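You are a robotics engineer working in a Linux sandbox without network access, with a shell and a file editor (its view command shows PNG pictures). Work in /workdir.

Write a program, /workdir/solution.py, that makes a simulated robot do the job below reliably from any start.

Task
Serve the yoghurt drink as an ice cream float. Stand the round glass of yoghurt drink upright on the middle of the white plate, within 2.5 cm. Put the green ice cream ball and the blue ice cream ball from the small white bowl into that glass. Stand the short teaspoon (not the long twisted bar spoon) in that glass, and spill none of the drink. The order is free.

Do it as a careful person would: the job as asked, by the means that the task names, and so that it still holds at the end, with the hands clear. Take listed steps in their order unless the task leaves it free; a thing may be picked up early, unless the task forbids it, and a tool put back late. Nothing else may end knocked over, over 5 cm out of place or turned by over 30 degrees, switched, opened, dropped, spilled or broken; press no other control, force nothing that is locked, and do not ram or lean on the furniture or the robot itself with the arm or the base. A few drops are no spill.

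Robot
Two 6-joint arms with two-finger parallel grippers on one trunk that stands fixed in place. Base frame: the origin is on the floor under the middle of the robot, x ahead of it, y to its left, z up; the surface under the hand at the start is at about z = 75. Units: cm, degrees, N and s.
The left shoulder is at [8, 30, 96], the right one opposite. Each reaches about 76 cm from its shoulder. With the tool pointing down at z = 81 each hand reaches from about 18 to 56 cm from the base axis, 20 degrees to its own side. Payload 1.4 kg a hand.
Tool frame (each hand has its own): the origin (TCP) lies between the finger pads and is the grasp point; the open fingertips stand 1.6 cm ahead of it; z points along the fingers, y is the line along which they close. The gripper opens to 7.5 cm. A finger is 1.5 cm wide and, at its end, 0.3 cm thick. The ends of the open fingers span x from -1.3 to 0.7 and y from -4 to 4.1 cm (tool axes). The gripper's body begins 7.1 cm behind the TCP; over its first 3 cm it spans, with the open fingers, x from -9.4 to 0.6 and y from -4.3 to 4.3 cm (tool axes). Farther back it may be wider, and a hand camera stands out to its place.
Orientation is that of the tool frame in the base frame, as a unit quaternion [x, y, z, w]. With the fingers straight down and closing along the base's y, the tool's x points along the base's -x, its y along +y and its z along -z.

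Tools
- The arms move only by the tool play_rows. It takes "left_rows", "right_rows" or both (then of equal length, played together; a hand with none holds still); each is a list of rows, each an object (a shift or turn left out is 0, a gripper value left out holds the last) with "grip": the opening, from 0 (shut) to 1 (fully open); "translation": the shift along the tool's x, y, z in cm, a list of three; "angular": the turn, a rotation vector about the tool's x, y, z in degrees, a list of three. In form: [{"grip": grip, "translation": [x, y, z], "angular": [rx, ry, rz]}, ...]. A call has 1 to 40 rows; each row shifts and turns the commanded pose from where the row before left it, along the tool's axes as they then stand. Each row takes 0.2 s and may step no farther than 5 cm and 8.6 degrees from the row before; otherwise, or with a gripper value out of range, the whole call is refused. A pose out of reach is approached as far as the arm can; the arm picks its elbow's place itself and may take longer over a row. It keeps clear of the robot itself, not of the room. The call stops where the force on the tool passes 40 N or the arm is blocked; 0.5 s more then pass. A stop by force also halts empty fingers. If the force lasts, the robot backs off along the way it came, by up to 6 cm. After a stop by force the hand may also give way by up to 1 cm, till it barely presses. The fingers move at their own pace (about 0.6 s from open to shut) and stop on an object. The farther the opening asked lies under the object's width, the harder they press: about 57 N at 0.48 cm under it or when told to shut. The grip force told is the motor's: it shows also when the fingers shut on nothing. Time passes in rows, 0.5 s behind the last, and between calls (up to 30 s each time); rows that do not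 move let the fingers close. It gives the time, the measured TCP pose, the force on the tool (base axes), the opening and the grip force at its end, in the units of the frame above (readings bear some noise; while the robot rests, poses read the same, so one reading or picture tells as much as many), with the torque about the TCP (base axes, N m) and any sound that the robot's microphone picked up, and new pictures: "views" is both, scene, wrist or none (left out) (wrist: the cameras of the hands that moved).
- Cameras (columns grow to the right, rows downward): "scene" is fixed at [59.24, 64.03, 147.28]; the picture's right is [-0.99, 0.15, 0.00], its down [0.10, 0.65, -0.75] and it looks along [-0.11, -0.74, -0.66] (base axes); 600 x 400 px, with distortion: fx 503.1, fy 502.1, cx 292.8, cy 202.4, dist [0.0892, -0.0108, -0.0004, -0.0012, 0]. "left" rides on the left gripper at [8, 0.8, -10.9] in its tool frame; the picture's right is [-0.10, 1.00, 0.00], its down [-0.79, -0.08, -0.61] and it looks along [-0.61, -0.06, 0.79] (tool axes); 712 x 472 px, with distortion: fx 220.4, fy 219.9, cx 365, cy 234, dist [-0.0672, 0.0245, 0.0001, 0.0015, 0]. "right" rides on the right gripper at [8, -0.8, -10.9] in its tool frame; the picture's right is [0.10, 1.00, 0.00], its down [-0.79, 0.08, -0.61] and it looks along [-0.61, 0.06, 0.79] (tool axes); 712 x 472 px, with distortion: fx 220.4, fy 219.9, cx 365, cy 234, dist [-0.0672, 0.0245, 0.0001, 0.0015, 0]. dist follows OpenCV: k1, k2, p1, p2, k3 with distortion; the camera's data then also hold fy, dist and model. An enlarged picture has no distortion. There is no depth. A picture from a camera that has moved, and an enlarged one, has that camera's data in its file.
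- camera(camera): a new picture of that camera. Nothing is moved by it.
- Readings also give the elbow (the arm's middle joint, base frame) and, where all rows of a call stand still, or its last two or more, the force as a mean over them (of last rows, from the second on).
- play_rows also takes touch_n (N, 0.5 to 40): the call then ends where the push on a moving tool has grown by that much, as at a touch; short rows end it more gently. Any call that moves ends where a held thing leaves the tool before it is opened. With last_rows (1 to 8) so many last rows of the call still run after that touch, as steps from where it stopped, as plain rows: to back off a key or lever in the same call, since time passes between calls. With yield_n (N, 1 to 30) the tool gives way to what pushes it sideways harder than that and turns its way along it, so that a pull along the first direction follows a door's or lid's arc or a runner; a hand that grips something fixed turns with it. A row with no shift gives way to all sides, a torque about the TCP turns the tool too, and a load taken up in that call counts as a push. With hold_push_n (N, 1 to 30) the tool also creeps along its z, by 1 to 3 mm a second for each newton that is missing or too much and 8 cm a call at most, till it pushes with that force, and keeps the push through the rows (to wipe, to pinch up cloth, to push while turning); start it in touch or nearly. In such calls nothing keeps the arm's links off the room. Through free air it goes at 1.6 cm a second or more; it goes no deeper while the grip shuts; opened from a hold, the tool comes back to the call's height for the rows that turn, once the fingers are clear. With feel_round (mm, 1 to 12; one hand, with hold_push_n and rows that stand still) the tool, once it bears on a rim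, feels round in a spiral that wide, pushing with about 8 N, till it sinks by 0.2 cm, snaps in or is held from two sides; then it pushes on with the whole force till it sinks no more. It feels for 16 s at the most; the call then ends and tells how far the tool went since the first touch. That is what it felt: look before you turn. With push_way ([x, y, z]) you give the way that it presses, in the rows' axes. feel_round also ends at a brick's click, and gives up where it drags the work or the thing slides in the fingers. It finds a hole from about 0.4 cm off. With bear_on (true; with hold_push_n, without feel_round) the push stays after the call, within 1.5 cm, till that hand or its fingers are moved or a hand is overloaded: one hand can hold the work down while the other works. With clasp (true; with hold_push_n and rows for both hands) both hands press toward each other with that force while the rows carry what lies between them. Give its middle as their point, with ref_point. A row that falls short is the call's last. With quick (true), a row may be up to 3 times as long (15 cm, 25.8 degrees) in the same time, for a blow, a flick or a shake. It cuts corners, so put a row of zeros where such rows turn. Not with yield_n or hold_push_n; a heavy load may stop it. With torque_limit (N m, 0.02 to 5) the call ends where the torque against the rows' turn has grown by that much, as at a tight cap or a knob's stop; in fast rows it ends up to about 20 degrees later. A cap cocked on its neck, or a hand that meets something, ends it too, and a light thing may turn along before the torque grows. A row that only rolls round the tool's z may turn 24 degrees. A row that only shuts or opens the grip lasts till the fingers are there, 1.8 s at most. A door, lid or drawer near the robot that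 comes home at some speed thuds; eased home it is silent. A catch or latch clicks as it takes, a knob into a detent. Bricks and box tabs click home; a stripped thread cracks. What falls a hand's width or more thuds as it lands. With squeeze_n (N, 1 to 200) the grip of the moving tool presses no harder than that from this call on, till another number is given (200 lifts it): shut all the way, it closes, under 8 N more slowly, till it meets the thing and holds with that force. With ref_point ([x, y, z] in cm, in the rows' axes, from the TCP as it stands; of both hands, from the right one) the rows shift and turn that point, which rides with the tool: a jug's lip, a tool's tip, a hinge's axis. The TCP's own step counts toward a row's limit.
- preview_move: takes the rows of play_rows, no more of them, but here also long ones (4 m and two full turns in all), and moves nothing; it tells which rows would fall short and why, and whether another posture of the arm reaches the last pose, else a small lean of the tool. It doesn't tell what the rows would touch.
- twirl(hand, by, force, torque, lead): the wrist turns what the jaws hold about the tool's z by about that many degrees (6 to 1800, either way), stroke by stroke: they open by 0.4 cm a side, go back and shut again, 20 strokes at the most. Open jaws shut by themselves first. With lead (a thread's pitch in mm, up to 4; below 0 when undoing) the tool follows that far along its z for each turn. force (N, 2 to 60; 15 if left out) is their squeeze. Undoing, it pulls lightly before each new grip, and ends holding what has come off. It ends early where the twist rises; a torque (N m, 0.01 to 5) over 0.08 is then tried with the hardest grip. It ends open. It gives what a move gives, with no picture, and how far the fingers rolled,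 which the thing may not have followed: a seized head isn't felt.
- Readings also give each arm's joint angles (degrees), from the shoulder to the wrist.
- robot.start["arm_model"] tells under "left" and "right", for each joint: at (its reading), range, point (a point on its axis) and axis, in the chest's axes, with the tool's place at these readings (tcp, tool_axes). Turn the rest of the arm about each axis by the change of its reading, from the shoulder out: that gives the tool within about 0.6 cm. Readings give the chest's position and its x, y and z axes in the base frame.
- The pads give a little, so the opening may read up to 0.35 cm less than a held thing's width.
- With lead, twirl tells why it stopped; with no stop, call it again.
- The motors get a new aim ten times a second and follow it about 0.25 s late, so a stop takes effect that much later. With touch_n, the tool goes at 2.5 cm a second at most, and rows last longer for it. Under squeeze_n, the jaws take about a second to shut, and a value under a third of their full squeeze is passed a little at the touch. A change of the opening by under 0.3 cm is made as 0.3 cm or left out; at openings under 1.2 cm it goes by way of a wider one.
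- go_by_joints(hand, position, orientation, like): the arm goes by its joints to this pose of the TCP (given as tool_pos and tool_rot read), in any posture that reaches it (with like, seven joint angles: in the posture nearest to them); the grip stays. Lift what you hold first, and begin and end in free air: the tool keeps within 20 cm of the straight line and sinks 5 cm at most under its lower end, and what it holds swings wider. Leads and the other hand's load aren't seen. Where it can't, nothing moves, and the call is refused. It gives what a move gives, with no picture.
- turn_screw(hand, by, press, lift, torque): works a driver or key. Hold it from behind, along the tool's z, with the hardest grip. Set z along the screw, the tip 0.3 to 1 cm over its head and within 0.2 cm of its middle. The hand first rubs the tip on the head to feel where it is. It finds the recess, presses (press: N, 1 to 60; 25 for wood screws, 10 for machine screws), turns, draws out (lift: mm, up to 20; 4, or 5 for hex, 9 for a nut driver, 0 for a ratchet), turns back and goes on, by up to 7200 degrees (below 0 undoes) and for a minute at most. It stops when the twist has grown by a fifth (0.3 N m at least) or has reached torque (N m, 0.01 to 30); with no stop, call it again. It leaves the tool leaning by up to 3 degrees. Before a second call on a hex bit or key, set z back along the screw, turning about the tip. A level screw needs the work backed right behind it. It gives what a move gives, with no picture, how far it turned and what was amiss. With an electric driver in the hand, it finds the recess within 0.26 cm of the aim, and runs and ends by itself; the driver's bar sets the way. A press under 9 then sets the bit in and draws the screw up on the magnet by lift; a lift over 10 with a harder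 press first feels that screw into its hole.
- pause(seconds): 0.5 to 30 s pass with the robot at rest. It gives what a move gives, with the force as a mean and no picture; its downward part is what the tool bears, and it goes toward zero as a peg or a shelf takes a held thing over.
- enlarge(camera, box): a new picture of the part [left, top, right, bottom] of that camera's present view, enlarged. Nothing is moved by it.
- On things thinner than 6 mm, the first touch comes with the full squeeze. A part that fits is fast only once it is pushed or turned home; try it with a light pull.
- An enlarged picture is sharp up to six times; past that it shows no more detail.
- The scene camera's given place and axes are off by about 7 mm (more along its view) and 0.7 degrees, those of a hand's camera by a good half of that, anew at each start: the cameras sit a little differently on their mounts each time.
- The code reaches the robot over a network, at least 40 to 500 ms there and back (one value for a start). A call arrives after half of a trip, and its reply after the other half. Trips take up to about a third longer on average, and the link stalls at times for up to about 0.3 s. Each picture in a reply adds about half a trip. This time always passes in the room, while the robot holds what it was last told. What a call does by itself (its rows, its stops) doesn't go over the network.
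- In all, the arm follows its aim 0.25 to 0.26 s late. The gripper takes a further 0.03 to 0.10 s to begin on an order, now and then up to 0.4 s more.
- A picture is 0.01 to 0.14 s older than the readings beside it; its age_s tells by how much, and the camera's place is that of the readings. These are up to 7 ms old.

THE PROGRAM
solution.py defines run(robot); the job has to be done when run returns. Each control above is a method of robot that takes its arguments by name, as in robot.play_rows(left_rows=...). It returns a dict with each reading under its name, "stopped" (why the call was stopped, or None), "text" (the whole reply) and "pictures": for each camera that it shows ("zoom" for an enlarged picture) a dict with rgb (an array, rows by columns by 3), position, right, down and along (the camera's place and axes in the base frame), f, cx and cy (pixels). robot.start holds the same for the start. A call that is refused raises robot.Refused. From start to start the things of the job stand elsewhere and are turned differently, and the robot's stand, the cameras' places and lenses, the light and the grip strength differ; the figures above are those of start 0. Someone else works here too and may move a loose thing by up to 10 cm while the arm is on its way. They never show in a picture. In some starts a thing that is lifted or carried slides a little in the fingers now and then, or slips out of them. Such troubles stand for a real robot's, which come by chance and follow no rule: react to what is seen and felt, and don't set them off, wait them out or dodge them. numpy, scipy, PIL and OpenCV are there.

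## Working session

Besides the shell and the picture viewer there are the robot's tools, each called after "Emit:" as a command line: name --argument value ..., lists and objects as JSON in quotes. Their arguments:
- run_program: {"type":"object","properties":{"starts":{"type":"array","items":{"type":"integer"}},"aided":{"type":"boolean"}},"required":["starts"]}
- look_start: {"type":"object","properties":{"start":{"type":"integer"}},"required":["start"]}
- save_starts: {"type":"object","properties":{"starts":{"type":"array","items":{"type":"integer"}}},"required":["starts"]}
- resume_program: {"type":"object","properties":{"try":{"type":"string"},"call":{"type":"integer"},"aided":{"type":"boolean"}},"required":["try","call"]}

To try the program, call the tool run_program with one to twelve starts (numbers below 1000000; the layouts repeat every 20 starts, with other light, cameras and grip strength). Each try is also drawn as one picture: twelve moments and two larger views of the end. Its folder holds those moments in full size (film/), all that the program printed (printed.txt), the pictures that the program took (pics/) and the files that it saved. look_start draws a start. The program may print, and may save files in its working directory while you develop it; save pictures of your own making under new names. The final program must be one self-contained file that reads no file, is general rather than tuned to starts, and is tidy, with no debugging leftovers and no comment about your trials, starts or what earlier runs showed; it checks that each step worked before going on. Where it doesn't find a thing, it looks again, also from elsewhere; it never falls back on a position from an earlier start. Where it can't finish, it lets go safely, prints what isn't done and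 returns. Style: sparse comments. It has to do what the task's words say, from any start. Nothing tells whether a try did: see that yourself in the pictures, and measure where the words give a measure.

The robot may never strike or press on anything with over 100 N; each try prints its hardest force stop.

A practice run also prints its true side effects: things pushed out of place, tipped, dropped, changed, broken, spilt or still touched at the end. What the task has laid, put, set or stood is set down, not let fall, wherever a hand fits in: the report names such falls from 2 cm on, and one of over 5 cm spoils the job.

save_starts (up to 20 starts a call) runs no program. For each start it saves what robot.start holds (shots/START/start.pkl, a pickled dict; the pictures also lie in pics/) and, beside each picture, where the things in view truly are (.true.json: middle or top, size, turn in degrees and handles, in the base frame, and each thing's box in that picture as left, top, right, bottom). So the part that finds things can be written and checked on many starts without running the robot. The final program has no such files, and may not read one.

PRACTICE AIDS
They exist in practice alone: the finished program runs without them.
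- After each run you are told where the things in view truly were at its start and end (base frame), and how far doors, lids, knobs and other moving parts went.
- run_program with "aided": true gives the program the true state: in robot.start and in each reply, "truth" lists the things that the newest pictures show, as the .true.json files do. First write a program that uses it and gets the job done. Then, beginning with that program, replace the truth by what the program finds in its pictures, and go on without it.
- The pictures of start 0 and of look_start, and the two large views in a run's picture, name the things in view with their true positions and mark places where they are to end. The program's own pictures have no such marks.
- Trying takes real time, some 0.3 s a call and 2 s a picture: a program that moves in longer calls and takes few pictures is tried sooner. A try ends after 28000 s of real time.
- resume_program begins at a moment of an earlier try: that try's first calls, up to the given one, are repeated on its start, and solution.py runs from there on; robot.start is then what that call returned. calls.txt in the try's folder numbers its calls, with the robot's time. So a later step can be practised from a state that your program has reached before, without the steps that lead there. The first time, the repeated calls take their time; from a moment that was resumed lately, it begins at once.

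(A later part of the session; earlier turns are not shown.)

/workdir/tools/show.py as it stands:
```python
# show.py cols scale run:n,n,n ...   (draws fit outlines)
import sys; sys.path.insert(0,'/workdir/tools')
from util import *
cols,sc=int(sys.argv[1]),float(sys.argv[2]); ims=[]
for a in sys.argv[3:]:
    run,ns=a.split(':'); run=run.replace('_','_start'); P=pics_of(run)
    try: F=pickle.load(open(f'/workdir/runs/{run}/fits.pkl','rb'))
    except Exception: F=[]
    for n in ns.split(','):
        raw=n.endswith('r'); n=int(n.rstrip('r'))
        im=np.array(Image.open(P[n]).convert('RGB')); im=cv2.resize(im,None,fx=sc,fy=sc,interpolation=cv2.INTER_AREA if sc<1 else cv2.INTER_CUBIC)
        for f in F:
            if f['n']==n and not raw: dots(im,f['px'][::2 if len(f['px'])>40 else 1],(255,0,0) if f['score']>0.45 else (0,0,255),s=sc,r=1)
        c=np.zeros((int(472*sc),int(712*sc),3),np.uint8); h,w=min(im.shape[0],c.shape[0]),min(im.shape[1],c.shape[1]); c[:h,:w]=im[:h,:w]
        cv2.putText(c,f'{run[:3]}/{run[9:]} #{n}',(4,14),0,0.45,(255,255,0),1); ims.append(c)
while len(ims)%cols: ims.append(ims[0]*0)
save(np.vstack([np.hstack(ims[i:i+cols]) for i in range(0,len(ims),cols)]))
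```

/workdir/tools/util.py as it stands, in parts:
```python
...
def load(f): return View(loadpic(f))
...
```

View /tmp/a.png

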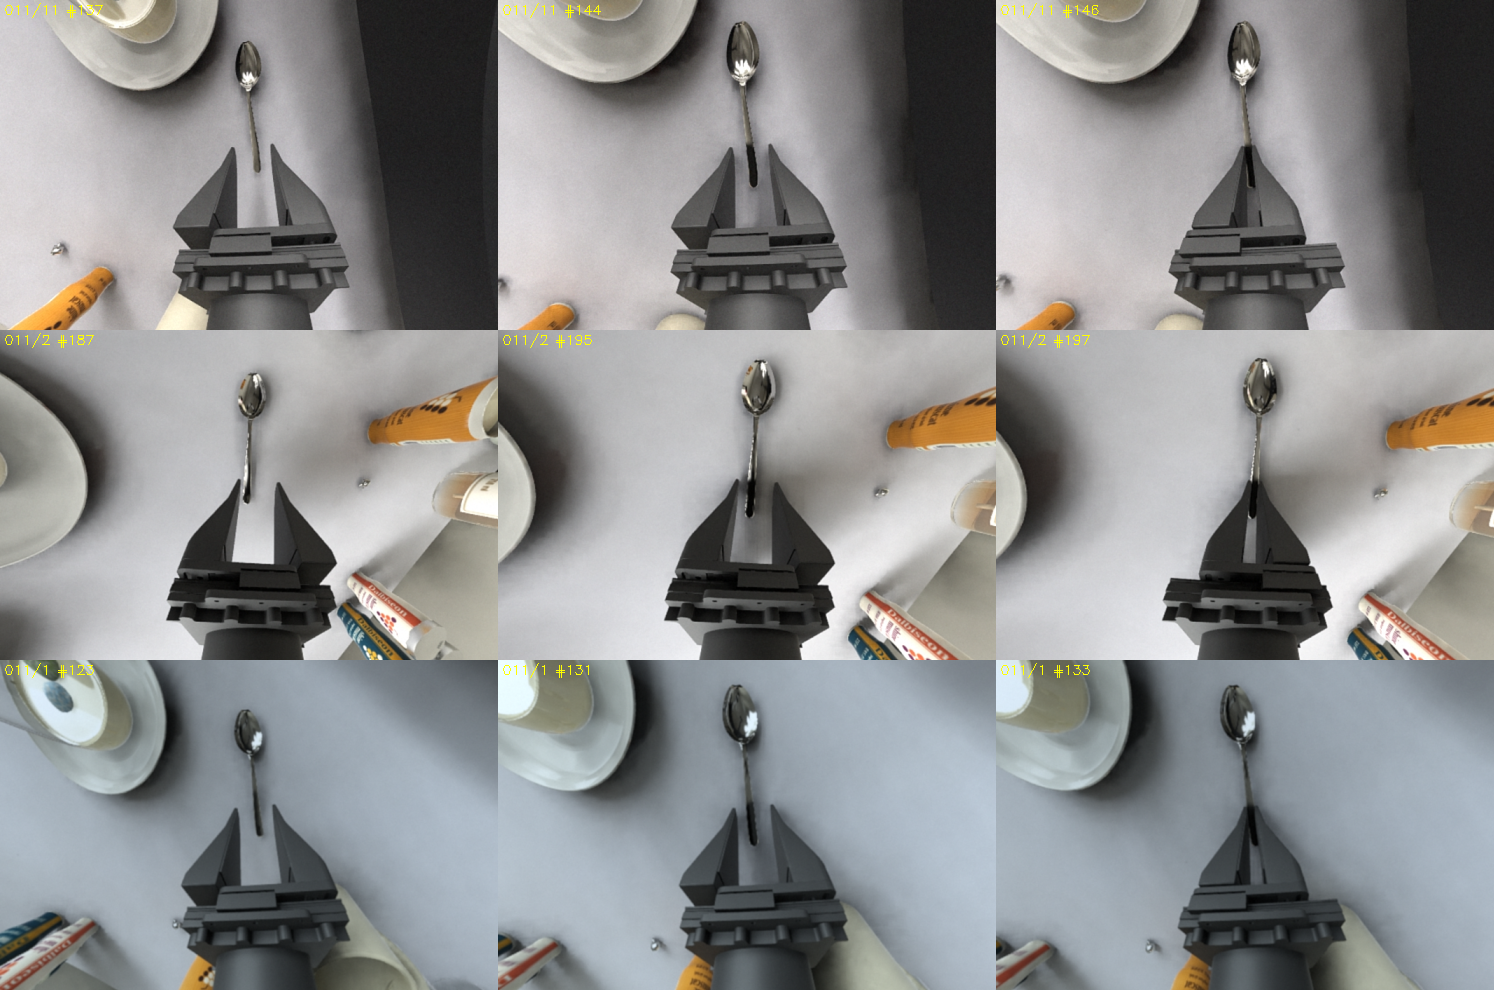

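```bash
cd /workdir && for s in 19 16; do echo "=== $s"; awk '/spoon touch/{f=1} f' runs/011_start$s/moves.txt | grep -v '^    \.' | cut -c1-170 | head -50; done; echo; echo === 2; grep -v '^    \.' runs/011_start2/moves.txt | sed -n '20,75p' | cut -c1-170
```

```text
=== 19
[110 200s] spoon touch True [-0.1   0.05  0.65]
[116 211s] fit glass [26.03 -1.62 76.05] tilt [-0.9  1.6] score 0.64  d=[ 0.73 -1.42  0.45] tcp [25.81  5.24 97.06]
[116 211s]    TRUE spoon [25.3, 5.9, 92.7] yaw 82.0 tilt 93 [85.7, 99.6]
[119 214s] fit glass [26.34 -1.67 76.01] tilt [0.7 2. ] score 0.56  d=[ 1.04 -1.47  0.41] tcp [26.95  0.01 97.58]
[119 214s] fit glass [31.54 -9.95 76.35] tilt [2.8 2.5] score 0.45  d=[ 6.24 -9.75  0.75] tcp [26.95  0.01 97.58]
[119 214s]    TRUE spoon [26.5, 0.7, 93.0] yaw 80.0 tilt 94 [86.0, 100.0]
[121 218s]    TRUE spoon [26.9, -3.2, 92.6] yaw 80.0 tilt 93 [85.6, 99.5]
[129 227s] fit glass [26.37 -1.22 76.34] tilt [-0.1  0.6] score 0.61  d=[ 1.07 -1.02  0.74] tcp [27.25 -3.92 92.69]
[129 227s]    TRUE spoon [26.8, -3.1, 88.0] yaw 81.0 tilt 93 [81.1, 95.0]
[141 242s] spoon in True [0.28 0.38 1.26]
[142 242s] fit glass [26.8  -1.65 76.3 ] tilt [-2.2 -1.1] score 0.47  d=[ 1.   -0.85  1.2 ] tcp [27.64 -3.63 87.17]
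[142 242s] fit glass [26.9  -1.67 76.27] tilt [-2.6 -1.9] score 0.49  d=[ 1.1  -0.87  1.17] tcp [27.64 -3.63 87.17]
[145 251s] fit glass [25.35 -0.31 75.62] tilt [2.7 0.8] score 0.7  d=[ 0.05 -0.11  0.02] tcp [24.49  1.86 96.91]
[145 251s] trouble the glass has moved
[147 255s] fit glass [26.11 -1.7  76.04] tilt [-1.1  1.8] score 0.65  d=[ 0.81 -1.5   0.44] tcp [25.68  5.27 96.81]
[147 255s]    TRUE spoon [25.1, 6.0, 92.5] yaw 82.0 tilt 93 [85.5, 99.4]
[150 258s] fit glass [26.43 -1.75 76.1 ] tilt [-0.4  1.5] score 0.62  d=[ 1.13 -1.55  0.5 ] tcp [27.06 -0.02 97.48]
[150 258s]    TRUE spoon [26.6, 0.8, 93.0] yaw 81.0 tilt 93 [86.0, 99.9]
[152 261s]    TRUE spoon [26.9, -3.0, 92.9] yaw 81.0 tilt 93 [85.9, 99.8]
[161 271s] fit glass [26.36 -1.21 76.32] tilt [0.1 0.6] score 0.59  d=[ 1.06 -1.01  0.72] tcp [27.37 -3.95 92.45]
[161 271s]    TRUE spoon [26.9, -3.1, 87.8] yaw 80.0 tilt 94 [80.9, 94.8]
[172 285s] spoon in True [0.26 0.45 1.  ]
[173 285s] fit glass [26.68 -1.57 76.3 ] tilt [-2.1 -0.4] score 0.48  d=[ 0.88 -0.87  1.2 ] tcp [27.63 -3.49 87.03]
[173 285s] fit glass [30.25 -1.28 74.95] tilt [2.5 4. ] score 0.5  d=[ 4.45 -0.58 -0.15] tcp [27.63 -3.49 87.03]
[176 294s] fit glass [25.36 -0.37 75.5 ] tilt [2.8 0.8] score 0.71  d=[ 0.06 -0.07 -0.1 ] tcp [24.51  1.87 97.01]
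[176 294s] trouble the glass has moved
[178 298s] fit glass [26.06 -1.88 75.86] tilt [-0.3  1.9] score 0.64  d=[ 0.76 -1.58  0.26] tcp [25.8   5.27 96.77]
[178 298s]    TRUE spoon [25.2, 6.1, 92.5] yaw 83.0 tilt 92 [85.6, 99.4]
[181 302s] fit glass [26.37 -1.94 76.  ] tilt [0.1 1.7] score 0.6  d=[ 1.07 -1.64  0.4 ] tcp [27.07 -0.42 97.32]
[181 302s]    TRUE spoon [26.6, 0.5, 92.9] yaw 82.0 tilt 93 [86.0, 99.8]
[183 304s]    TRUE spoon [26.9, -3.1, 92.8] yaw 82.0 tilt 93 [85.9, 99.7]
[192 314s] fit glass [26.09 -1.45 76.08] tilt [0.7 1.6] score 0.6  d=[ 0.79 -1.15  0.48] tcp [27.33 -4.24 92.29]
[192 314s]    TRUE spoon [26.9, -3.2, 87.8] yaw 81.0 tilt 93 [80.9, 94.7]
[203 328s] spoon in True [0.3  0.39 1.01]
[204 328s] fit glass [26.7  -1.96 76.25] tilt [-3.9 -0.5] score 0.46  d=[ 0.9  -1.06  1.15] tcp [27.69 -3.83 86.94]
[204 328s] fit glass [29.28 -2.6  74.89] tilt [2.9 3.2] score 0.49  d=[ 3.48 -1.7  -0.21] tcp [27.69 -3.83 86.94]
[207 337s] fit glass [25.32 -0.43 75.5 ] tilt [2.8 1. ] score 0.69  d=[ 0.02 -0.13 -0.1 ] tcp [24.32  1.74 97.07]
[207 337s] trouble the glass has moved
[223 361s] fit glass [25.58 -0.95 75.61] tilt [2.1 0.1] score 0.65  d=[ 0.28 -0.65  0.01] tcp [22.78  3.93 93.36]
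[223 361s] afloat [0.84, 0.66] handle 0.77 ['blue', 'glass', 'green', 'spoon']
[223 361s] fit plate [25.92 -0.48 75.35] tilt [-0.3 -0.6] score 0.74  d=[ 0.22 -0.38  0.35] tcp [22.78  3.93 93.36]
[223 361s] off the middle [-0.34 -0.46  0.26]
[225 369s] spent {'play_rows': (170, 1942), 'camera': (55, 150)} 2151
=== 16
[112 190s] spoon touch True [ 0.01 -0.11  0.78]
[118 204s] fit glass [41.54  2.34 76.13] tilt [-1.1  0.7] score 0.79  d=[0.24 0.24 0.53] tcp [36.82  6.56 97.94]
[118 204s]    TRUE spoon [36.4, 6.9, 94.9] yaw 120.0 tilt 97 [87.9, 101.9]
[123 208s] fit glass [41.79  2.21 75.95] tilt [-0.5  0.9] score 0.85  d=[0.49 0.11 0.35] tcp [40.74  3.88 97.54]
[123 208s]    TRUE spoon [40.3, 4.2, 94.5] yaw 120.0 tilt 97 [87.5, 101.5]
[128 213s]    TRUE spoon [43.7, 1.7, 94.4] yaw 120.0 tilt 97 [87.4, 101.4]
[136 222s] fit glass [41.72  1.99 75.85] tilt [-1.9  0.1] score 0.74  d=[ 0.42 -0.11  0.25] tcp [44.09  1.28 92.66]
[136 222s]    TRUE spoon [43.7, 1.7, 89.6] yaw 120.0 tilt 97 [82.6, 96.6]
[149 238s] spoon in True [-0.3   0.23  0.13]
[150 238s] fit glass [42.06  1.67 75.97] tilt [-4.  -1.4] score 0.49  d=[ 0.56 -0.43  0.47] tcp [43.74  1.52 86.07]
[150 238s] fit glass [42.16  1.83 75.94] tilt [-2.8 -2.4] score 0.45  d=[ 0.66 -0.27  0.44] tcp [43.74  1.52 86.07]
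[153 246s] fit glass [41.94  2.25 75.04] tilt [1.9 0.9] score 0.63  d=[ 0.54  0.05 -0.56] tcp [39.01  4.31 97.17]
[153 246s] trouble the glass has moved
[155 250s] fit glass [42.05  2.47 75.45] tilt [1.8 3. ] score 0.69  d=[ 0.65  0.27 -0.15] tcp [37.82  5.97 96.08]
[155 250s]    TRUE spoon [37.4, 6.3, 93.0] yaw 122.0 tilt 96 [86.0, 100.0]
[158 253s] fit glass [41.95  2.23 75.95] tilt [-0.6  0.9] score 0.78  d=[0.55 0.03 0.35] tcp [41.83  3.54 96.74]
[158 253s]    TRUE spoon [41.4, 3.9, 93.7] yaw 122.0 tilt 96 [86.6, 100.7]
[161 256s]    TRUE spoon [44.2, 1.9, 94.5] yaw 121.0 tilt 96 [87.5, 101.5]
[169 265s] fit glass [41.7   2.01 75.86] tilt [-1.7  0.5] score 0.75  d=[ 0.3  -0.19  0.26] tcp [44.29  1.37 92.7 ]
[169 265s]    TRUE spoon [44.0, 1.9, 89.7] yaw 121.0 tilt 96 [82.6, 96.7]
[182 281s] spoon in True [-0.29  0.23  0.21]
[183 281s] fit glass [42.05  1.72 75.98] tilt [-3.8 -1.5] score 0.48  d=[ 0.55 -0.48  0.48] tcp [44.01  1.62 86.1 ]
[183 281s] fit glass [42.03  1.79 76.01] tilt [-3.4 -1.4] score 0.47  d=[ 0.53 -0.41  0.51] tcp [44.01  1.62 86.1 ]
[186 289s] fit glass [41.68  2.27 75.1 ] tilt [1.7 1.6] score 0.63  d=[ 0.28  0.07 -0.5 ] tcp [39.    4.2  97.12]
[186 289s] trouble the glass has moved
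[188 293s] fit glass [41.9   2.55 75.45] tilt [1.7 3.2] score 0.68  d=[ 0.5   0.35 -0.15] tcp [37.46  5.99 96.19]
[188 293s]    TRUE spoon [37.0, 6.3, 93.2] yaw 121.0 tilt 96 [86.2, 100.2]
[190 295s] fit glass [41.93  2.43 75.97] tilt [-0.2  0.8] score 0.79  d=[0.53 0.23 0.37] tcp [41.46  3.78 96.72]
[190 295s]    TRUE spoon [41.0, 4.1, 93.7] yaw 122.0 tilt 96 [86.7, 100.7]
[193 298s]    TRUE spoon [44.1, 1.9, 94.5] yaw 121.0 tilt 96 [87.5, 101.6]
[201 307s] fit glass [41.72  2.07 75.89] tilt [-1.6  0.5] score 0.73  d=[ 0.32 -0.13  0.29] tcp [44.28  1.46 92.83]
[201 307s]    TRUE spoon [44.0, 2.0, 89.8] yaw 121.0 tilt 96 [82.8, 96.8]
[214 323s] spoon in True [-0.23  0.22  0.2 ]
[215 323s] fit glass [42.08  1.76 75.94] tilt [-4.  -1.4] score 0.51  d=[ 0.58 -0.44  0.44] tcp [44.02  1.71 86.08]
[215 323s] fit glass [42.04  1.84 76.21] tilt [-0.5  1.3] score 0.5  d=[ 0.54 -0.36  0.71] tcp [44.02  1.71 86.08]
[215 323s]    TRUE spoon [43.8, 2.1, 83.1] yaw 119.0 tilt 97 [76.1, 90.2]
[220 334s] fit glass [41.15  2.35 76.05] tilt [0.2 1.9] score 0.66  d=[-0.15 -0.05  0.45] tcp [38.21  4.88 93.66]
[220 334s] afloat [0.6, 0.74] handle 1.0 ['blue', 'glass', 'green', 'spoon']
[220 334s] fit plate [41.38  1.78 74.93] tilt [-0.5 -0.8] score 0.76  d=[ 0.18 -0.32 -0.07] tcp [38.21  4.88 93.66]
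[220 334s] off the middle [-0.23  0.56  1.13]
[222 341s] spent {'play_rows': (169, 1845), 'camera': (53, 136)} 2035

=== 2
[33 66s] fit glass [26.96 -4.84 78.31] tilt [0.1 0.9] score 0.64  d=[0.16 0.46 0.51] tcp [27.14 -5.48 87.02]
[33 66s] held [ 7.27 -0.18  4.84] [-0.87  0.06 -0.5 ]
[33 66s] fit plate [26.95 -4.24 74.93] tilt [0.9 1.3] score 0.71  d=[ 0.15  0.56 -0.07] tcp [27.14 -5.48 87.02]
[44 82s] set down True [0.07 0.42 0.16]
[49 92s] fit glass [26.71 -4.4  75.63] tilt [0.2 1.1] score 0.62  d=[0.21 0.   0.03] tcp [23.61 -8.34 91.72]
[49 92s] afloat [0.0, 0.0] handle 0.84 ['glass']
[49 92s] fit plate [27.06 -4.74 74.96] tilt [0.5 0.3] score 0.77  d=[ 0.26  0.06 -0.04] tcp [23.61 -8.34 91.72]
[49 92s] off the middle [-0.34  0.35  0.67]
[51 96s] fit bowl [ 34.32 -24.45  75.1 ] tilt [-0.1 -1.2] score 0.57  d=[ 0.32 -0.45  0.1 ] tcp [ 31.63 -24.09  89.72]
[51 96s] fit green [ 33.53 -26.57  76.83] tilt [0. 0.] score 0.81 0.66 d=[ 0.53 -0.57  0.13] tcp [ 31.63 -24.09  89.72]
[51 96s] fit blue [ 35.26 -22.61  76.81] tilt [0. 0.] score 0.86 0.82 d=[ 0.26 -0.61  0.11] tcp [ 31.63 -24.09  89.72]
[51 96s] ball grasp right 0.1 z [ 0.13  0.32 -0.94] x [-0.37 -0.87 -0.34]
[53 101s] fit bowl [ 33.94 -24.27  74.86] tilt [1.3 0.1] score 0.65  d=[-0.06 -0.27 -0.14] tcp [ 33.31 -27.17  87.64]
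[53 101s] fit green [ 32.97 -26.19  76.55] tilt [0. 0.] score 0.75 0.79 d=[-0.03 -0.19 -0.15] tcp [ 33.31 -27.17  87.64]
[53 101s] fit blue [ 34.84 -22.51  76.56] tilt [0. 0.] score 0.74 0.76 d=[-0.16 -0.51 -0.14] tcp [ 33.31 -27.17  87.64]
[55 105s] fit bowl [ 33.84 -24.19  74.99] tilt [ 2.  -0.5] score 0.6  d=[-0.16 -0.19 -0.01] tcp [ 32.8  -26.75  80.79]
[55 105s] fit green [ 33.26 -25.29  76.69] tilt [0. 0.] score 0.17 0.75 d=[ 0.26  0.71 -0.01] tcp [ 32.8  -26.75  80.79]
[55 105s] fit blue [ 34.81 -22.31  76.67] tilt [0. 0.] score 0.63 0.66 d=[-0.19 -0.31 -0.03] tcp [ 32.8  -26.75  80.79]
[55 105s] trouble the green ball is not where it was
[58 112s] fit bowl [ 34.25 -24.12  75.31] tilt [ 1.4 -1.9] score 0.61  d=[ 0.25 -0.12  0.31] tcp [ 30.42 -24.92  89.3 ]
[58 112s] fit green [ 33.53 -26.19  77.02] tilt [0. 0.] score 0.79 0.71 d=[ 0.53 -0.19  0.32] tcp [ 30.42 -24.92  89.3 ]
[58 112s] fit blue [ 35.25 -22.24  77.02] tilt [0. 0.] score 0.85 0.82 d=[ 0.25 -0.24  0.32] tcp [ 30.42 -24.92  89.3 ]
[58 112s] ball grasp right 0.16 z [ 0.23  0.25 -0.94] x [-0.34 -0.88 -0.32]
[60 117s] fit bowl [ 34.05 -24.3   75.01] tilt [ 1.5 -0.2] score 0.6  d=[ 0.05 -0.3   0.01] tcp [ 33.19 -26.63  87.77]
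[60 117s] fit green [ 33.12 -26.29  76.7 ] tilt [0. 0.] score 0.81 0.78 d=[ 0.12 -0.29  0.  ] tcp [ 33.19 -26.63  87.77]
[60 117s] fit blue [ 35.02 -22.48  76.71] tilt [0. 0.] score 0.69 0.74 d=[ 0.02 -0.48  0.01] tcp [ 33.19 -26.63  87.77]
[63 122s] fit bowl [ 34.01 -24.11  74.87] tilt [2.3 0.7] score 0.6  d=[ 0.01 -0.11 -0.13] tcp [ 32.72 -26.76  80.56]
[63 122s] fit green [ 33.39 -25.28  76.56] tilt [0. 0.] score 0.2 0.71 d=[ 0.39  0.72 -0.14] tcp [ 32.72 -26.76  80.56]
[63 122s] fit blue [ 34.87 -22.15  76.55] tilt [0. 0.] score 0.6 0.57 d=[-0.13 -0.15 -0.15] tcp [ 32.72 -26.76  80.56]
[63 122s] trouble the green ball is not where it was
[66 130s] fit bowl [ 34.27 -24.23  75.16] tilt [ 0.9 -1.7] score 0.61  d=[ 0.27 -0.23  0.16] tcp [ 30.61 -24.83  89.29]
[66 130s] fit green [ 33.51 -26.32  76.89] tilt [0. 0.] score 0.78 0.72 d=[ 0.51 -0.32  0.19] tcp [ 30.61 -24.83  89.29]
[66 130s] fit blue [ 35.26 -22.36  76.88] tilt [0. 0.] score 0.83 0.81 d=[ 0.26 -0.36  0.18] tcp [ 30.61 -24.83  89.29]
[66 130s] ball grasp right 0.15 z [ 0.13  0.32 -0.94] x [-0.36 -0.87 -0.34]
[68 135s] fit bowl [ 33.93 -24.26  74.81] tilt [1.2 0.4] score 0.62  d=[-0.07 -0.26 -0.19] tcp [ 33.23 -26.82  87.74]
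[68 135s] fit green [ 32.95 -26.26  76.5 ] tilt [0. 0.] score 0.74 0.75 d=[-0.05 -0.26 -0.2 ] tcp [ 33.23 -26.82  87.74]
[68 135s] fit blue [ 34.81 -22.51  76.51] tilt [0. 0.] score 0.71 0.76 d=[-0.19 -0.51 -0.19] tcp [ 33.23 -26.82  87.74]
[70 139s] fit bowl [ 33.96 -24.13  74.82] tilt [2.1 0.7] score 0.63  d=[-0.04 -0.13 -0.18] tcp [ 32.87 -26.81  80.63]
[70 139s] fit green [ 33.23 -25.25  76.51] tilt [0. 0.] score 0.22 0.73 d=[ 0.23  0.75 -0.19] tcp [ 32.87 -26.81  80.63]
[70 139s] fit blue [ 34.79 -22.2   76.5 ] tilt [0. 0.] score 0.66 0.63 d=[-0.21 -0.2  -0.2 ] tcp [ 32.87 -26.81  80.63]
[70 139s] trouble the green ball is not where it was
[73 146s] fit bowl [ 34.24 -24.15  75.24] tilt [ 1.2 -1.7] score 0.59  d=[ 0.24 -0.15  0.24] tcp [ 30.55 -24.83  89.14]
[73 146s] fit green [ 33.53 -26.23  76.96] tilt [0. 0.] score 0.83 0.73 d=[ 0.53 -0.23  0.26] tcp [ 30.55 -24.83  89.14]
[73 146s] fit blue [ 35.24 -22.29  76.96] tilt [0. 0.] score 0.86 0.8 d=[ 0.24 -0.29  0.26] tcp [ 30.55 -24.83  89.14]
[73 146s] ball grasp right 0.16 z [ 0.23  0.25 -0.94] x [-0.34 -0.88 -0.32]
[75 151s] fit bowl [ 34.2  -24.21  74.95] tilt [ 1.8 -1.6] score 0.61  d=[ 0.2  -0.21 -0.05] tcp [ 33.11 -26.64  87.63]
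[75 151s] fit green [ 33.38 -26.16  76.65] tilt [0. 0.] score 0.77 0.75 d=[ 0.38 -0.16 -0.05] tcp [ 33.11 -26.64  87.63]
[75 151s] fit blue [ 35.27 -22.37  76.66] tilt [0. 0.] score 0.71 0.77 d=[ 0.27 -0.37 -0.04] tcp [ 33.11 -26.64  87.63]
[78 156s] fit bowl [ 34.04 -24.2   74.87] tilt [2.4 0.8] score 0.59  d=[ 0.04 -0.2  -0.13] tcp [ 33.12 -26.67  80.51]
[78 156s] fit green [ 33.3  -25.51  76.56] tilt [0. 0.] score 0.22 0.73 d=[ 0.3   0.49 -0.14] tcp [ 33.12 -26.67  80.51]
[78 156s] fit blue [ 34.89 -22.2   76.55] tilt [0. 0.] score 0.61 0.63 d=[-0.11 -0.2  -0.15] tcp [ 33.12 -26.67  80.51]
[78 156s] trouble the green ball is not where it was
[81 163s] fit bowl [ 34.24 -24.25  75.18] tilt [ 0.8 -1.4] score 0.6  d=[ 0.24 -0.25  0.18] tcp [ 30.84 -25.05  89.5 ]
[81 163s] fit green [ 33.42 -26.32  76.9 ] tilt [0. 0.] score 0.8 0.71 d=[ 0.42 -0.32  0.2 ] tcp [ 30.84 -25.05  89.5 ]
[81 163s] fit blue [ 35.16 -22.39  76.89] tilt [0. 0.] score 0.87 0.85 d=[ 0.16 -0.39  0.19] tcp [ 30.84 -25.05  89.5 ]
[81 163s] ball grasp right 0.15 z [ 0.13  0.32 -0.94] x [-0.36 -0.87 -0.34]
```

```bash
cd /workdir && echo === 9; awk '/off the middle/{f=1} f' runs/011_start9/moves.txt | cut -c1-190 | head -120
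```

```text
=== 9
[49 68s] off the middle [0.14 0.19 0.66]
    . 50 l n=6 p=[ 31.73  19.92 102.12] lag=[-0.04 -0.07 -0.51] [ 0.3  0.9 -0.1] F=[-1.4, 1.2, -3.5] w=7.49 0.1  
    . 51 l n=14 p=[ 23.71  50.95 102.83] lag=[-0.06 -0.22  0.2 ] [ 0.4 -0.  -0.2] F=[-0.3, -2.8, -0.1] w=7.49 0.0  
    . 52 r n=15 p=[ 30.75 -17.84 102.56] lag=[-0.04 -0.07 -0.06] [-0.   0.2 -0.2] F=[0.6, -0.8, -0.1] w=7.49 0.1  
    . 53 r n=10 p=[53.3  -6.5  89.36] lag=[-0.28  0.02  0.36] [-0.2  0.3 -0.3] F=[-13.6, -5.9, -2.1] w=7.49 0.0  
[54 81s] fit bowl [58.82 -3.13 75.17] tilt [ 1.5 -2.4] score 0.58  d=[0.12 0.37 0.17] tcp [53.38 -6.48 89.4 ]
[54 81s] fit green [59.68 -5.28 76.89] tilt [0. 0.] score 0.78 0.69 d=[0.28 0.42 0.19] tcp [53.38 -6.48 89.4 ]
[54 81s] fit blue [58.07 -1.14 76.88] tilt [0. 0.] score 0.76 0.8 d=[0.07 0.26 0.18] tcp [53.38 -6.48 89.4 ]
[54 81s] ball grasp right -0.69 z [ 0.21  0.45 -0.87] x [ 0.13 -0.89 -0.43]
    . 55 r n=14 p=[59.38 -5.61 87.88] lag=[-0.12  0.16  0.25] [-0.2 -0.2 -0.2] F=[-12.3, -3.7, -1.0] w=3.6 0.1  
[56 89s] fit bowl [59.08 -3.83 75.29] tilt [-0.4 -1.5] score 0.59  d=[ 0.38 -0.33  0.29] tcp [59.51 -5.63 87.89]
[56 89s] fit green [60.   -5.72 77.  ] tilt [0. 0.] score 0.75 0.78 d=[ 0.6  -0.02  0.3 ] tcp [59.51 -5.63 87.89]
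[56 89s] fit blue [58.31 -1.71 77.  ] tilt [0. 0.] score 0.72 0.76 d=[ 0.31 -0.31  0.3 ] tcp [59.51 -5.63 87.89]
    . 57 r n=6 p=[59.97 -6.13 81.48] lag=[0.05 0.24 0.79] [-0.1 -0.8 -0.2] F=[3.9, 1.3, 1.6] w=3.6 0.1  
    . 58 r n=1 p=[59.69 -6.26 80.59] lag=[-0.06  0.19  0.45] [-0.3 -0.4 -0.2] F=[-3.1, -0.4, 1.0] w=3.6 0.1  
[59 93s] fit bowl [59.08 -3.85 75.01] tilt [-1.4 -0.3] score 0.56  d=[ 0.38 -0.35  0.01] tcp [59.81 -6.26 80.59]
[59 93s] fit green [59.82 -4.9  76.71] tilt [0. 0.] score 0.16 0.75 d=[0.42 0.8  0.01] tcp [59.81 -6.26 80.59]
[59 93s] fit blue [58.57 -1.16 76.71] tilt [0. 0.] score 0.06 0.36 d=[0.57 0.24 0.01] tcp [59.81 -6.26 80.59]
[59 93s] trouble the green ball is not where it was
    . 60 r n=8 p=[59.62 -6.4  86.51] lag=[-0.13  0.05 -1.04] [-0.7  0.7 -0.1] F=[-1.0, 0.2, -2.2] w=3.6 0.1  
    . 61 r n=14 p=[54.13 -6.44 88.23] lag=[ 0.09 -0.11 -0.77] [-0.   0.8  0.2] F=[4.7, 1.5, -0.5] w=7.49 0.1  
[62 100s] fit bowl [58.61 -3.59 75.3 ] tilt [-1.  -3.2] score 0.63  d=[-0.09 -0.09  0.3 ] tcp [54.11 -6.48 88.2 ]
[62 100s] fit green [59.68 -5.59 77.01] tilt [0. 0.] score 0.73 0.68 d=[0.28 0.11 0.31] tcp [54.11 -6.48 88.2 ]
[62 100s] fit blue [57.87 -1.6  77.01] tilt [0. 0.] score 0.72 0.83 d=[-0.13 -0.2   0.31] tcp [54.11 -6.48 88.2 ]
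[62 100s] ball grasp right -0.76 z [ 0.34  0.03 -0.94] x [ 0.54 -0.83  0.17]
    . 63 r n=20 p=[59.47 -5.82 87.92] lag=[ 0.06 -0.12  0.05] [ 0.6  0.  -0.7] F=[1.0, 0.2, 0.9] w=3.6 0.0  
[64 109s] fit bowl [59.09 -3.4  75.19] tilt [ 0.8 -3.5] score 0.63  d=[0.39 0.1  0.19] tcp [59.55 -5.75 87.97]
[64 109s] fit green [60.05 -5.35 76.89] tilt [0. 0.] score 0.89 0.64 d=[0.65 0.35 0.19] tcp [59.55 -5.75 87.97]
[64 109s] fit blue [58.4  -1.33 76.88] tilt [0. 0.] score 0.79 0.7 d=[0.4  0.07 0.18] tcp [59.55 -5.75 87.97]
    . 65 r n=6 p=[59.83 -5.36 81.65] lag=[ 0.15 -0.    0.77] [ 0.7 -0.4 -0.4] F=[-1.3, -2.0, 1.2] w=3.6 0.0  
    . 66 r n=1 p=[59.65 -5.46 80.67] lag=[0.05 0.02 0.51] [ 0.6 -0.1 -0.4] F=[-2.1, -1.4, 1.1] w=3.6 0.1  
[67 113s] fit bowl [59.02 -3.54 74.59] tilt [-2.4 -2.2] score 0.61  d=[ 0.32 -0.04 -0.41] tcp [59.76 -5.39 80.7 ]
[67 113s] fit green [59.86 -5.63 76.32] tilt [0. 0.] score 0.77 0.53 d=[ 0.46  0.07 -0.38] tcp [59.76 -5.39 80.7 ]
[67 113s] fit blue [58.2  -1.63 76.29] tilt [0. 0.] score 0.64 0.63 d=[ 0.2  -0.23 -0.41] tcp [59.76 -5.39 80.7 ]
    . 68 r n=8 p=[60.01 -5.29 78.42] lag=[0.49 0.43 1.76] [ 1.1 -1.3 -0.1] F=[5.2, 3.7, 3.6] w=3.6 0.1  
    . 70 r n=6 p=[59.86 -5.49 77.45] lag=[0.34 0.23 0.79] [ 0.4 -0.9  0.1] F=[-6.3, -3.0, 1.8] w=0.0 0.1  
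[70 121s] trouble the green ball was missed
    . 71 r n=11 p=[59.39 -5.87 86.13] lag=[-0.13 -0.15 -1.08] [-0.8  0.9  0. ] F=[-4.1, -3.1, -2.6] w=0.0 0.1  
    . 72 r n=19 p=[ 30.08 -15.64 102.43] lag=[ 0.41  0.07 -0.19] [-0.3  0.   0.1] F=[1.6, 1.3, 1.5] w=0.0 0.1  
    . 73 r n=16 p=[ 23.85 -51.11 102.55] lag=[ 0.08  0.07 -0.07] [-0.3  0.3  0.1] F=[1.3, 0.0, 0.3] w=0.0 0.0  
    . 74 l n=14 p=[ 31.97  20.17 102.59] lag=[ 0.14  0.   -0.04] [0.  0.1 0.2] F=[1.6, 1.0, 0.3] w=7.49 0.0  
    . 75 l n=6 p=[42.26 16.36 92.02] lag=[-0.03  0.17  0.45] [-0.1 -0.3  0.2] F=[-4.6, 0.8, -0.4] w=7.49 0.1  
[76 137s] fit glass [46.81 14.37 75.38] tilt [ 0.4 -1.8] score 0.63  d=[ 0.51 -0.03 -0.22] tcp [42.23 16.32 91.98]
[76 137s] afloat [0.0, 0.0] handle 0.72 ['glass']
[76 137s] fit plate [46.74 14.11 74.68] tilt [-0.4  0.4] score 0.78  d=[ 0.24 -0.09 -0.32] tcp [42.23 16.32 91.98]
[76 137s] off the middle [0.07 0.26 0.7 ]
    . 77 l n=6 p=[ 31.79  20.26 102.2 ] lag=[-0.04  0.09 -0.43] [0.4 0.8 0.1] F=[-0.9, 1.1, -2.5] w=7.49 0.2  
    . 78 l n=14 p=[ 23.7   51.07 102.72] lag=[-0.07 -0.1   0.09] [ 0.3  0.2 -0.2] F=[1.0, -0.1, -1.0] w=7.49 0.1  
    . 79 r n=15 p=[ 30.58 -17.75 102.46] lag=[-0.16 -0.09 -0.16] [ 0.1  0.4 -0.1] F=[0.9, -0.9, -0.2] w=0.0 0.1  
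    . 80 r n=11 p=[53.67 -6.07 89.19] lag=[-0.33 -0.02  0.19] [ 0.   0.2 -0.1] F=[-8.1, -4.5, -1.6] w=7.46 0.1  
[81 150s] fit bowl [59.   -3.19 74.85] tilt [-0.1 -2.8] score 0.58  d=[ 0.3   0.21 -0.15] tcp [53.67 -6.14 89.19]
[81 150s] fit green [57.22 -1.51 76.54] tilt [0. 0.] score 0.72 0.86 d=[ 0.42 -0.01 -0.16] tcp [53.67 -6.14 89.19]
[81 150s] fit blue [56.48 -3.73 76.51] tilt [0. 0.] score 0.58 0.57 d=[ 0.38 -0.03 -0.19] tcp [53.67 -6.14 89.19]
[81 150s] trouble the green ball is out of reach
    . 82 r n=1 p=[53.88 -5.8  89.17] lag=[-0.1  -0.07  0.17] [ 0.1 -0.1 -0.2] F=[-7.8, -4.1, -2.8] w=7.46 0.0  
[83 154s] fit bowl [58.9  -2.96 74.85] tilt [ 0.2 -2.9] score 0.59  d=[ 0.2   0.44 -0.15] tcp [53.87 -5.81 89.16]
[83 154s] fit green [57.12 -1.26 76.55] tilt [0. 0.] score 0.71 0.84 d=[ 0.32  0.24 -0.15] tcp [53.87 -5.81 89.16]
[83 154s] fit blue [56.4  -3.5  76.53] tilt [0. 0.] score 0.61 0.6 d=[ 0.3   0.2  -0.17] tcp [53.87 -5.81 89.16]
[83 154s] trouble the green ball is out of reach
    . 84 r n=1 p=[54.03 -5.61 89.23] lag=[ 0.14 -0.09  0.23] [ 0.2 -0.3 -0.4] F=[-3.5, -1.9, -1.1] w=7.46 0.0  
[85 158s] fit bowl [58.9  -3.01 74.84] tilt [-0.1 -2.9] score 0.58  d=[ 0.2   0.39 -0.16] tcp [54.04 -5.71 89.21]
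[85 158s] fit green [57.15 -1.31 76.55] tilt [0. 0.] score 0.69 0.82 d=[ 0.35  0.19 -0.15] tcp [54.04 -5.71 89.21]
[85 158s] fit blue [56.4  -3.57 76.52] tilt [0. 0.] score 0.57 0.57 d=[ 0.3   0.13 -0.18] tcp [54.04 -5.71 89.21]
[85 158s] trouble the green ball is out of reach
    . 86 r n=1 p=[53.98 -5.62 89.23] lag=[ 0.09 -0.05  0.23] [ 0.2 -0.3 -0.3] F=[-6.6, -2.9, -1.6] w=7.46 0.1  
[87 161s] fit bowl [58.87 -2.92 74.85] tilt [ 0.2 -2.8] score 0.58  d=[ 0.17  0.48 -0.15] tcp [53.99 -5.67 89.21]
[87 161s] fit green [57.09 -1.21 76.54] tilt [0. 0.] score 0.73 0.84 d=[ 0.29  0.29 -0.16] tcp [53.99 -5.67 89.21]
[87 161s] fit blue [56.34 -3.49 76.52] tilt [0. 0.] score 0.57 0.58 d=[ 0.24  0.21 -0.18] tcp [53.99 -5.67 89.21]
[87 161s] trouble the green ball is out of reach
    . 88 r n=1 p=[53.98 -5.59 89.25] lag=[ 0.12 -0.11  0.25] [ 0.2 -0.2 -0.3] F=[-1.3, 0.7, -0.2] w=7.46 0.2  
[89 165s] fit bowl [58.82 -2.9  74.93] tilt [ 0.5 -2.8] score 0.58  d=[ 0.12  0.5  -0.07] tcp [53.98 -5.65 89.21]
[89 165s] fit green [57.03 -1.16 76.63] tilt [0. 0.] score 0.76 0.83 d=[ 0.23  0.34 -0.07] tcp [53.98 -5.65 89.21]
[89 165s] fit blue [56.32 -3.46 76.6 ] tilt [0. 0.] score 0.59 0.58 d=[ 0.22  0.24 -0.1 ] tcp [53.98 -5.65 89.21]
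[89 165s] ball grasp right -0.76 z [ 0.34  0.37 -0.87] x [-0.8  -0.37 -0.47]
    . 90 r n=3 p=[55.8  -3.8  87.61] lag=[-0.13  0.03  0.28] [-0.2 -0.3 -0.1] F=[2.1, 1.3, 0.8] w=5.84 0.1  
[91 167s] fit bowl [59.05 -3.32 74.87] tilt [-0.4 -1.9] score 0.56  d=[ 0.35  0.08 -0.13] tcp [55.8  -3.84 87.59]
[91 167s] fit green [57.21 -1.57 76.56] tilt [0. 0.] score 0.62 0.84 d=[ 0.41 -0.07 -0.14] tcp [55.8  -3.84 87.59]
[91 167s] fit blue [56.57 -3.85 76.54] tilt [0. 0.] score 0.55 0.58 d=[ 0.47 -0.15 -0.16] tcp [55.8  -3.84 87.59]
    . 92 r n=6 p=[56.31 -3.94 80.89] lag=[0.02 0.3  0.7 ] [ 0.  -0.6 -0.2] F=[3.7, 2.6, 0.7] w=3.46 0.0  
    . 93 r n=1 p=[56.17 -4.3  80.24] lag=[0.03 0.22 0.48] [ 0.  -0.5 -0.2] F=[6.7, 4.3, 0.8] w=3.46 0.1  
[94 171s] fit bowl [58.89 -3.82 74.98] tilt [-1.1 -1.2] score 0.6  d=[ 0.19 -0.42 -0.02] tcp [56.1  -4.39 80.1 ]
[94 171s] fit green [57.91 -1.14 76.66] tilt [0. 0.] score 0.22 0.7 d=[ 1.11  0.36 -0.04] tcp [56.1  -4.39 80.1 ]
[94 171s] fit blue [58.29 -2.71 76.68] tilt [0. 0.] score 0.01 0.03 d=[ 2.19  0.99 -0.02] tcp [56.1  -4.39 80.1 ]
[94 171s] trouble the blue ball is not where it was
    . 95 r n=8 p=[55.83 -4.57 86.16] lag=[-0.31 -0.05 -1.36] [-0.8  1.2 -0.3] F=[-0.9, -0.2, -2.2] w=3.46 0.1  
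    . 96 r n=3 p=[53.66 -6.51 87.69] lag=[-0.19 -0.2  -1.31] [-0.5  1.3  0.2] F=[0.1, 0.0, -2.1] w=7.46 0.1  
[97 176s] fit bowl [58.81 -2.99 74.94] tilt [ 0.1 -2.7] score 0.56  d=[ 0.11  0.41 -0.06] tcp [53.68 -6.58 87.65]
[97 176s] fit green [57.   -1.25 76.62] tilt [0. 0.] score 0.66 0.85 d=[ 0.2   0.25 -0.08] tcp [53.68 -6.58 87.65]
[97 176s] fit blue [56.55 -3.43 76.62] tilt [0. 0.] score 0.41 0.55 d=[ 0.45  0.27 -0.08] tcp [53.68 -6.58 87.65]
[97 176s] ball grasp right -0.71 z [ 0.34  0.37 -0.87] x [-0.7  -0.51 -0.49]
    . 98 r n=4 p=[56.13 -3.54 88.03] lag=[-0.05  0.27  0.68] [-0.  -0.7 -0. ] F=[5.0, 2.3, 1.5] w=5.54 0.1  
[99 179s] fit bowl [59.04 -3.75 74.76] tilt [-1.6 -0.5] score 0.62  d=[ 0.34 -0.35 -0.24] tcp [56.16 -3.62 87.99]
[99 179s] fit green [56.96 -1.9  76.46] tilt [0. 0.] score 0.61 0.85 d=[ 0.16 -0.4  -0.24] tcp [56.16 -3.62 87.99]
[99 179s] fit blue [56.41 -4.07 76.44] tilt [0. 0.] score 0.62 0.58 d=[ 0.31 -0.37 -0.26] tcp [56.16 -3.62 87.99]
    . 100 r n=7 p=[56.16 -4.38 80.38] lag=[0.09 0.32 0.68] [ 0.  -0.8 -0.1] F=[2.9, 1.4, 1.5] w=3.46 0.1  
[101 182s] fit bowl [58.91 -3.79 74.92] tilt [-0.9 -1.3] score 0.62  d=[ 0.21 -0.39 -0.08] tcp [56.19 -4.44 80.33]
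[101 182s] fit green [57.8  -1.09 76.62] tilt [0. 0.] score 0.3 0.84 d=[ 1.    0.41 -0.08] tcp [56.19 -4.44 80.33]
[101 182s] fit blue [58.11 -2.8  76.62] tilt [0. 0.] score 0.01 0.07 d=[ 2.01  0.9  -0.08] tcp [56.19 -4.44 80.33]
[101 182s] trouble the blue ball is not where it was
    . 102 r n=8 p=[55.73 -4.69 85.92] lag=[-0.34  0.01 -1.4 ] [-0.8  1.  -0.1] F=[-3.0, -1.3, -3.3] w=3.46 0.1  
    . 103 r n=4 p=[53.77 -6.41 88.05] lag=[-0.1  -0.12 -0.95] [-0.3  0.7  0.4] F=[10.9, 5.5, 0.2] w=7.46 0.1  
[104 187s] fit bowl [58.78 -2.98 74.93] tilt [-0.1 -2.6] score 0.57  d=[ 0.08  0.42 -0.07] tcp [53.77 -6.44 88.01]
[104 187s] fit green [57.14 -1.19 76.63] tilt [0. 0.] score 0.66 0.84 d=[ 0.34  0.31 -0.07] tcp [53.77 -6.44 88.01]
[104 187s] fit blue [56.31 -3.52 76.6 ] tilt [0. 0.] score 0.55 0.55 d=[ 0.21  0.18 -0.1 ] tcp [53.77 -6.44 88.01]
[104 187s] ball grasp right -0.76 z [ 0.34  0.37 -0.87] x [-0.8  -0.37 -0.47]
    . 105 r n=3 p=[55.94 -3.78 87.78] lag=[0.02 0.11 0.45] [-0.1 -0.6 -0.1] F=[6.0, 2.5, 2.5] w=5.54 0.1  
[106 190s] fit bowl [59.01 -3.77 74.73] tilt [-1.4 -0.7] score 0.64  d=[ 0.31 -0.37 -0.27] tcp [55.99 -3.86 87.67]
[106 190s] fit green [56.99 -1.8  76.42] tilt [0. 0.] score 0.66 0.84 d=[ 0.19 -0.3  -0.28] tcp [55.99 -3.86 87.67]
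[106 190s] fit blue [56.39 -4.04 76.41] tilt [0. 0.] score 0.55 0.55 d=[ 0.29 -0.34 -0.29] tcp [55.99 -3.86 87.67]
    . 107 r n=7 p=[56.02 -4.21 80.56] lag=[0.05 0.29 0.67] [ 0.1 -0.7 -0.3] F=[5.7, 3.5, 1.2] w=3.46 0.0  
[108 193s] fit bowl [58.9  -3.79 74.95] tilt [-1.  -1.4] score 0.62  d=[ 0.2  -0.39 -0.05] tcp [56.04 -4.27 80.5 ]
[108 193s] fit green [58.01 -1.02 76.66] tilt [0. 0.] score 0.32 0.76 d=[ 1.21  0.48 -0.04] tcp [56.04 -4.27 80.5 ]
[108 193s] fit blue [58.1  -2.99 76.65] tilt [0. 0.] score 0.01 0.08 d=[ 2.    0.71 -0.05] tcp [56.04 -4.27 80.5 ]
[108 193s] trouble the blue ball is not where it was
    . 109 r n=8 p=[55.7  -4.5  86.04] lag=[-0.27 -0.   -1.29] [-0.7  0.9 -0.4] F=[6.8, 4.1, -1.6] w=3.46 0.1  
    . 110 r n=3 p=[53.79 -6.44 87.92] lag=[-0.07 -0.15 -1.08] [-0.4  0.7  0.2] F=[9.0, 3.4, 0.8] w=7.46 0.1  
[111 198s] fit bowl [58.8  -3.02 74.92] tilt [-0.4 -2.5] score 0.58  d=[ 0.1   0.38 -0.08] tcp [53.8  -6.53 87.91]
[111 198s] fit green [56.98 -1.33 76.61] tilt [0. 0.] score 0.69 0.84 d=[ 0.18  0.17 -0.09] tcp [53.8  -6.53 87.91]
[111 198s] fit blue [56.29 -3.6  76.59] tilt [0. 0.] score 0.55 0.56 d=[ 0.19  0.1  -0.11] tcp [53.8  -6.53 87.91]
[111 198s] ball grasp right -0.79 z [ 0.44  0.23 -0.87] x [-0.77 -0.4  -0.5 ]
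```

```bash
cd /workdir && python3 tools/show.py 3 0.7 011_2:53,55 011_9:56,59,67,69r,91,94 011_7:57r; python3 - <<'EOF'
import pickle,numpy as np
np.set_printoptions(precision=2,suppress=True)
s=pickle.load(open('/workdir/shots/0/start.pkl','rb'))
for k,v in s['arm_model']['right'].items(): print(k,np.array(v).round(2).tolist())
EOF
```

```text
at [26.73, 9.16, 0.0, 83.14, 88.33, 89.63, 26.65]
range [[-148.0, 173.0], [-88.0, 118.0], [0.0, 0.0], [2.0, 175.0], [-88.0, 88.0], [2.0, 178.0], [-118.0, 118.0]]
point [[6.0, -30.0, -4.09], [7.79, -29.1, 0.0], [7.79, -29.1, 0.0], [11.54, -27.21, 26.06], [33.62, -16.09, 31.07], [37.08, -14.35, 23.63], [33.5, -16.13, 20.15]]
axis [[0.0, 0.0, 1.0], [-0.45, 0.89, 0.0], [0.0, 0.0, 0.0], [-0.45, 0.89, 0.0], [-0.45, 0.89, 0.0], [-0.89, -0.45, 0.01], [-0.01, 0.0, -1.0]]Traceback (most recent call last):
  File "<stdin>", line 4, in <module>
numpy._core._exceptions._UFuncOutputCastingError: Cannot cast ufunc 'multiply' output from dtype('float64') to dtype('bool') with casting rule 'same_kind'
```

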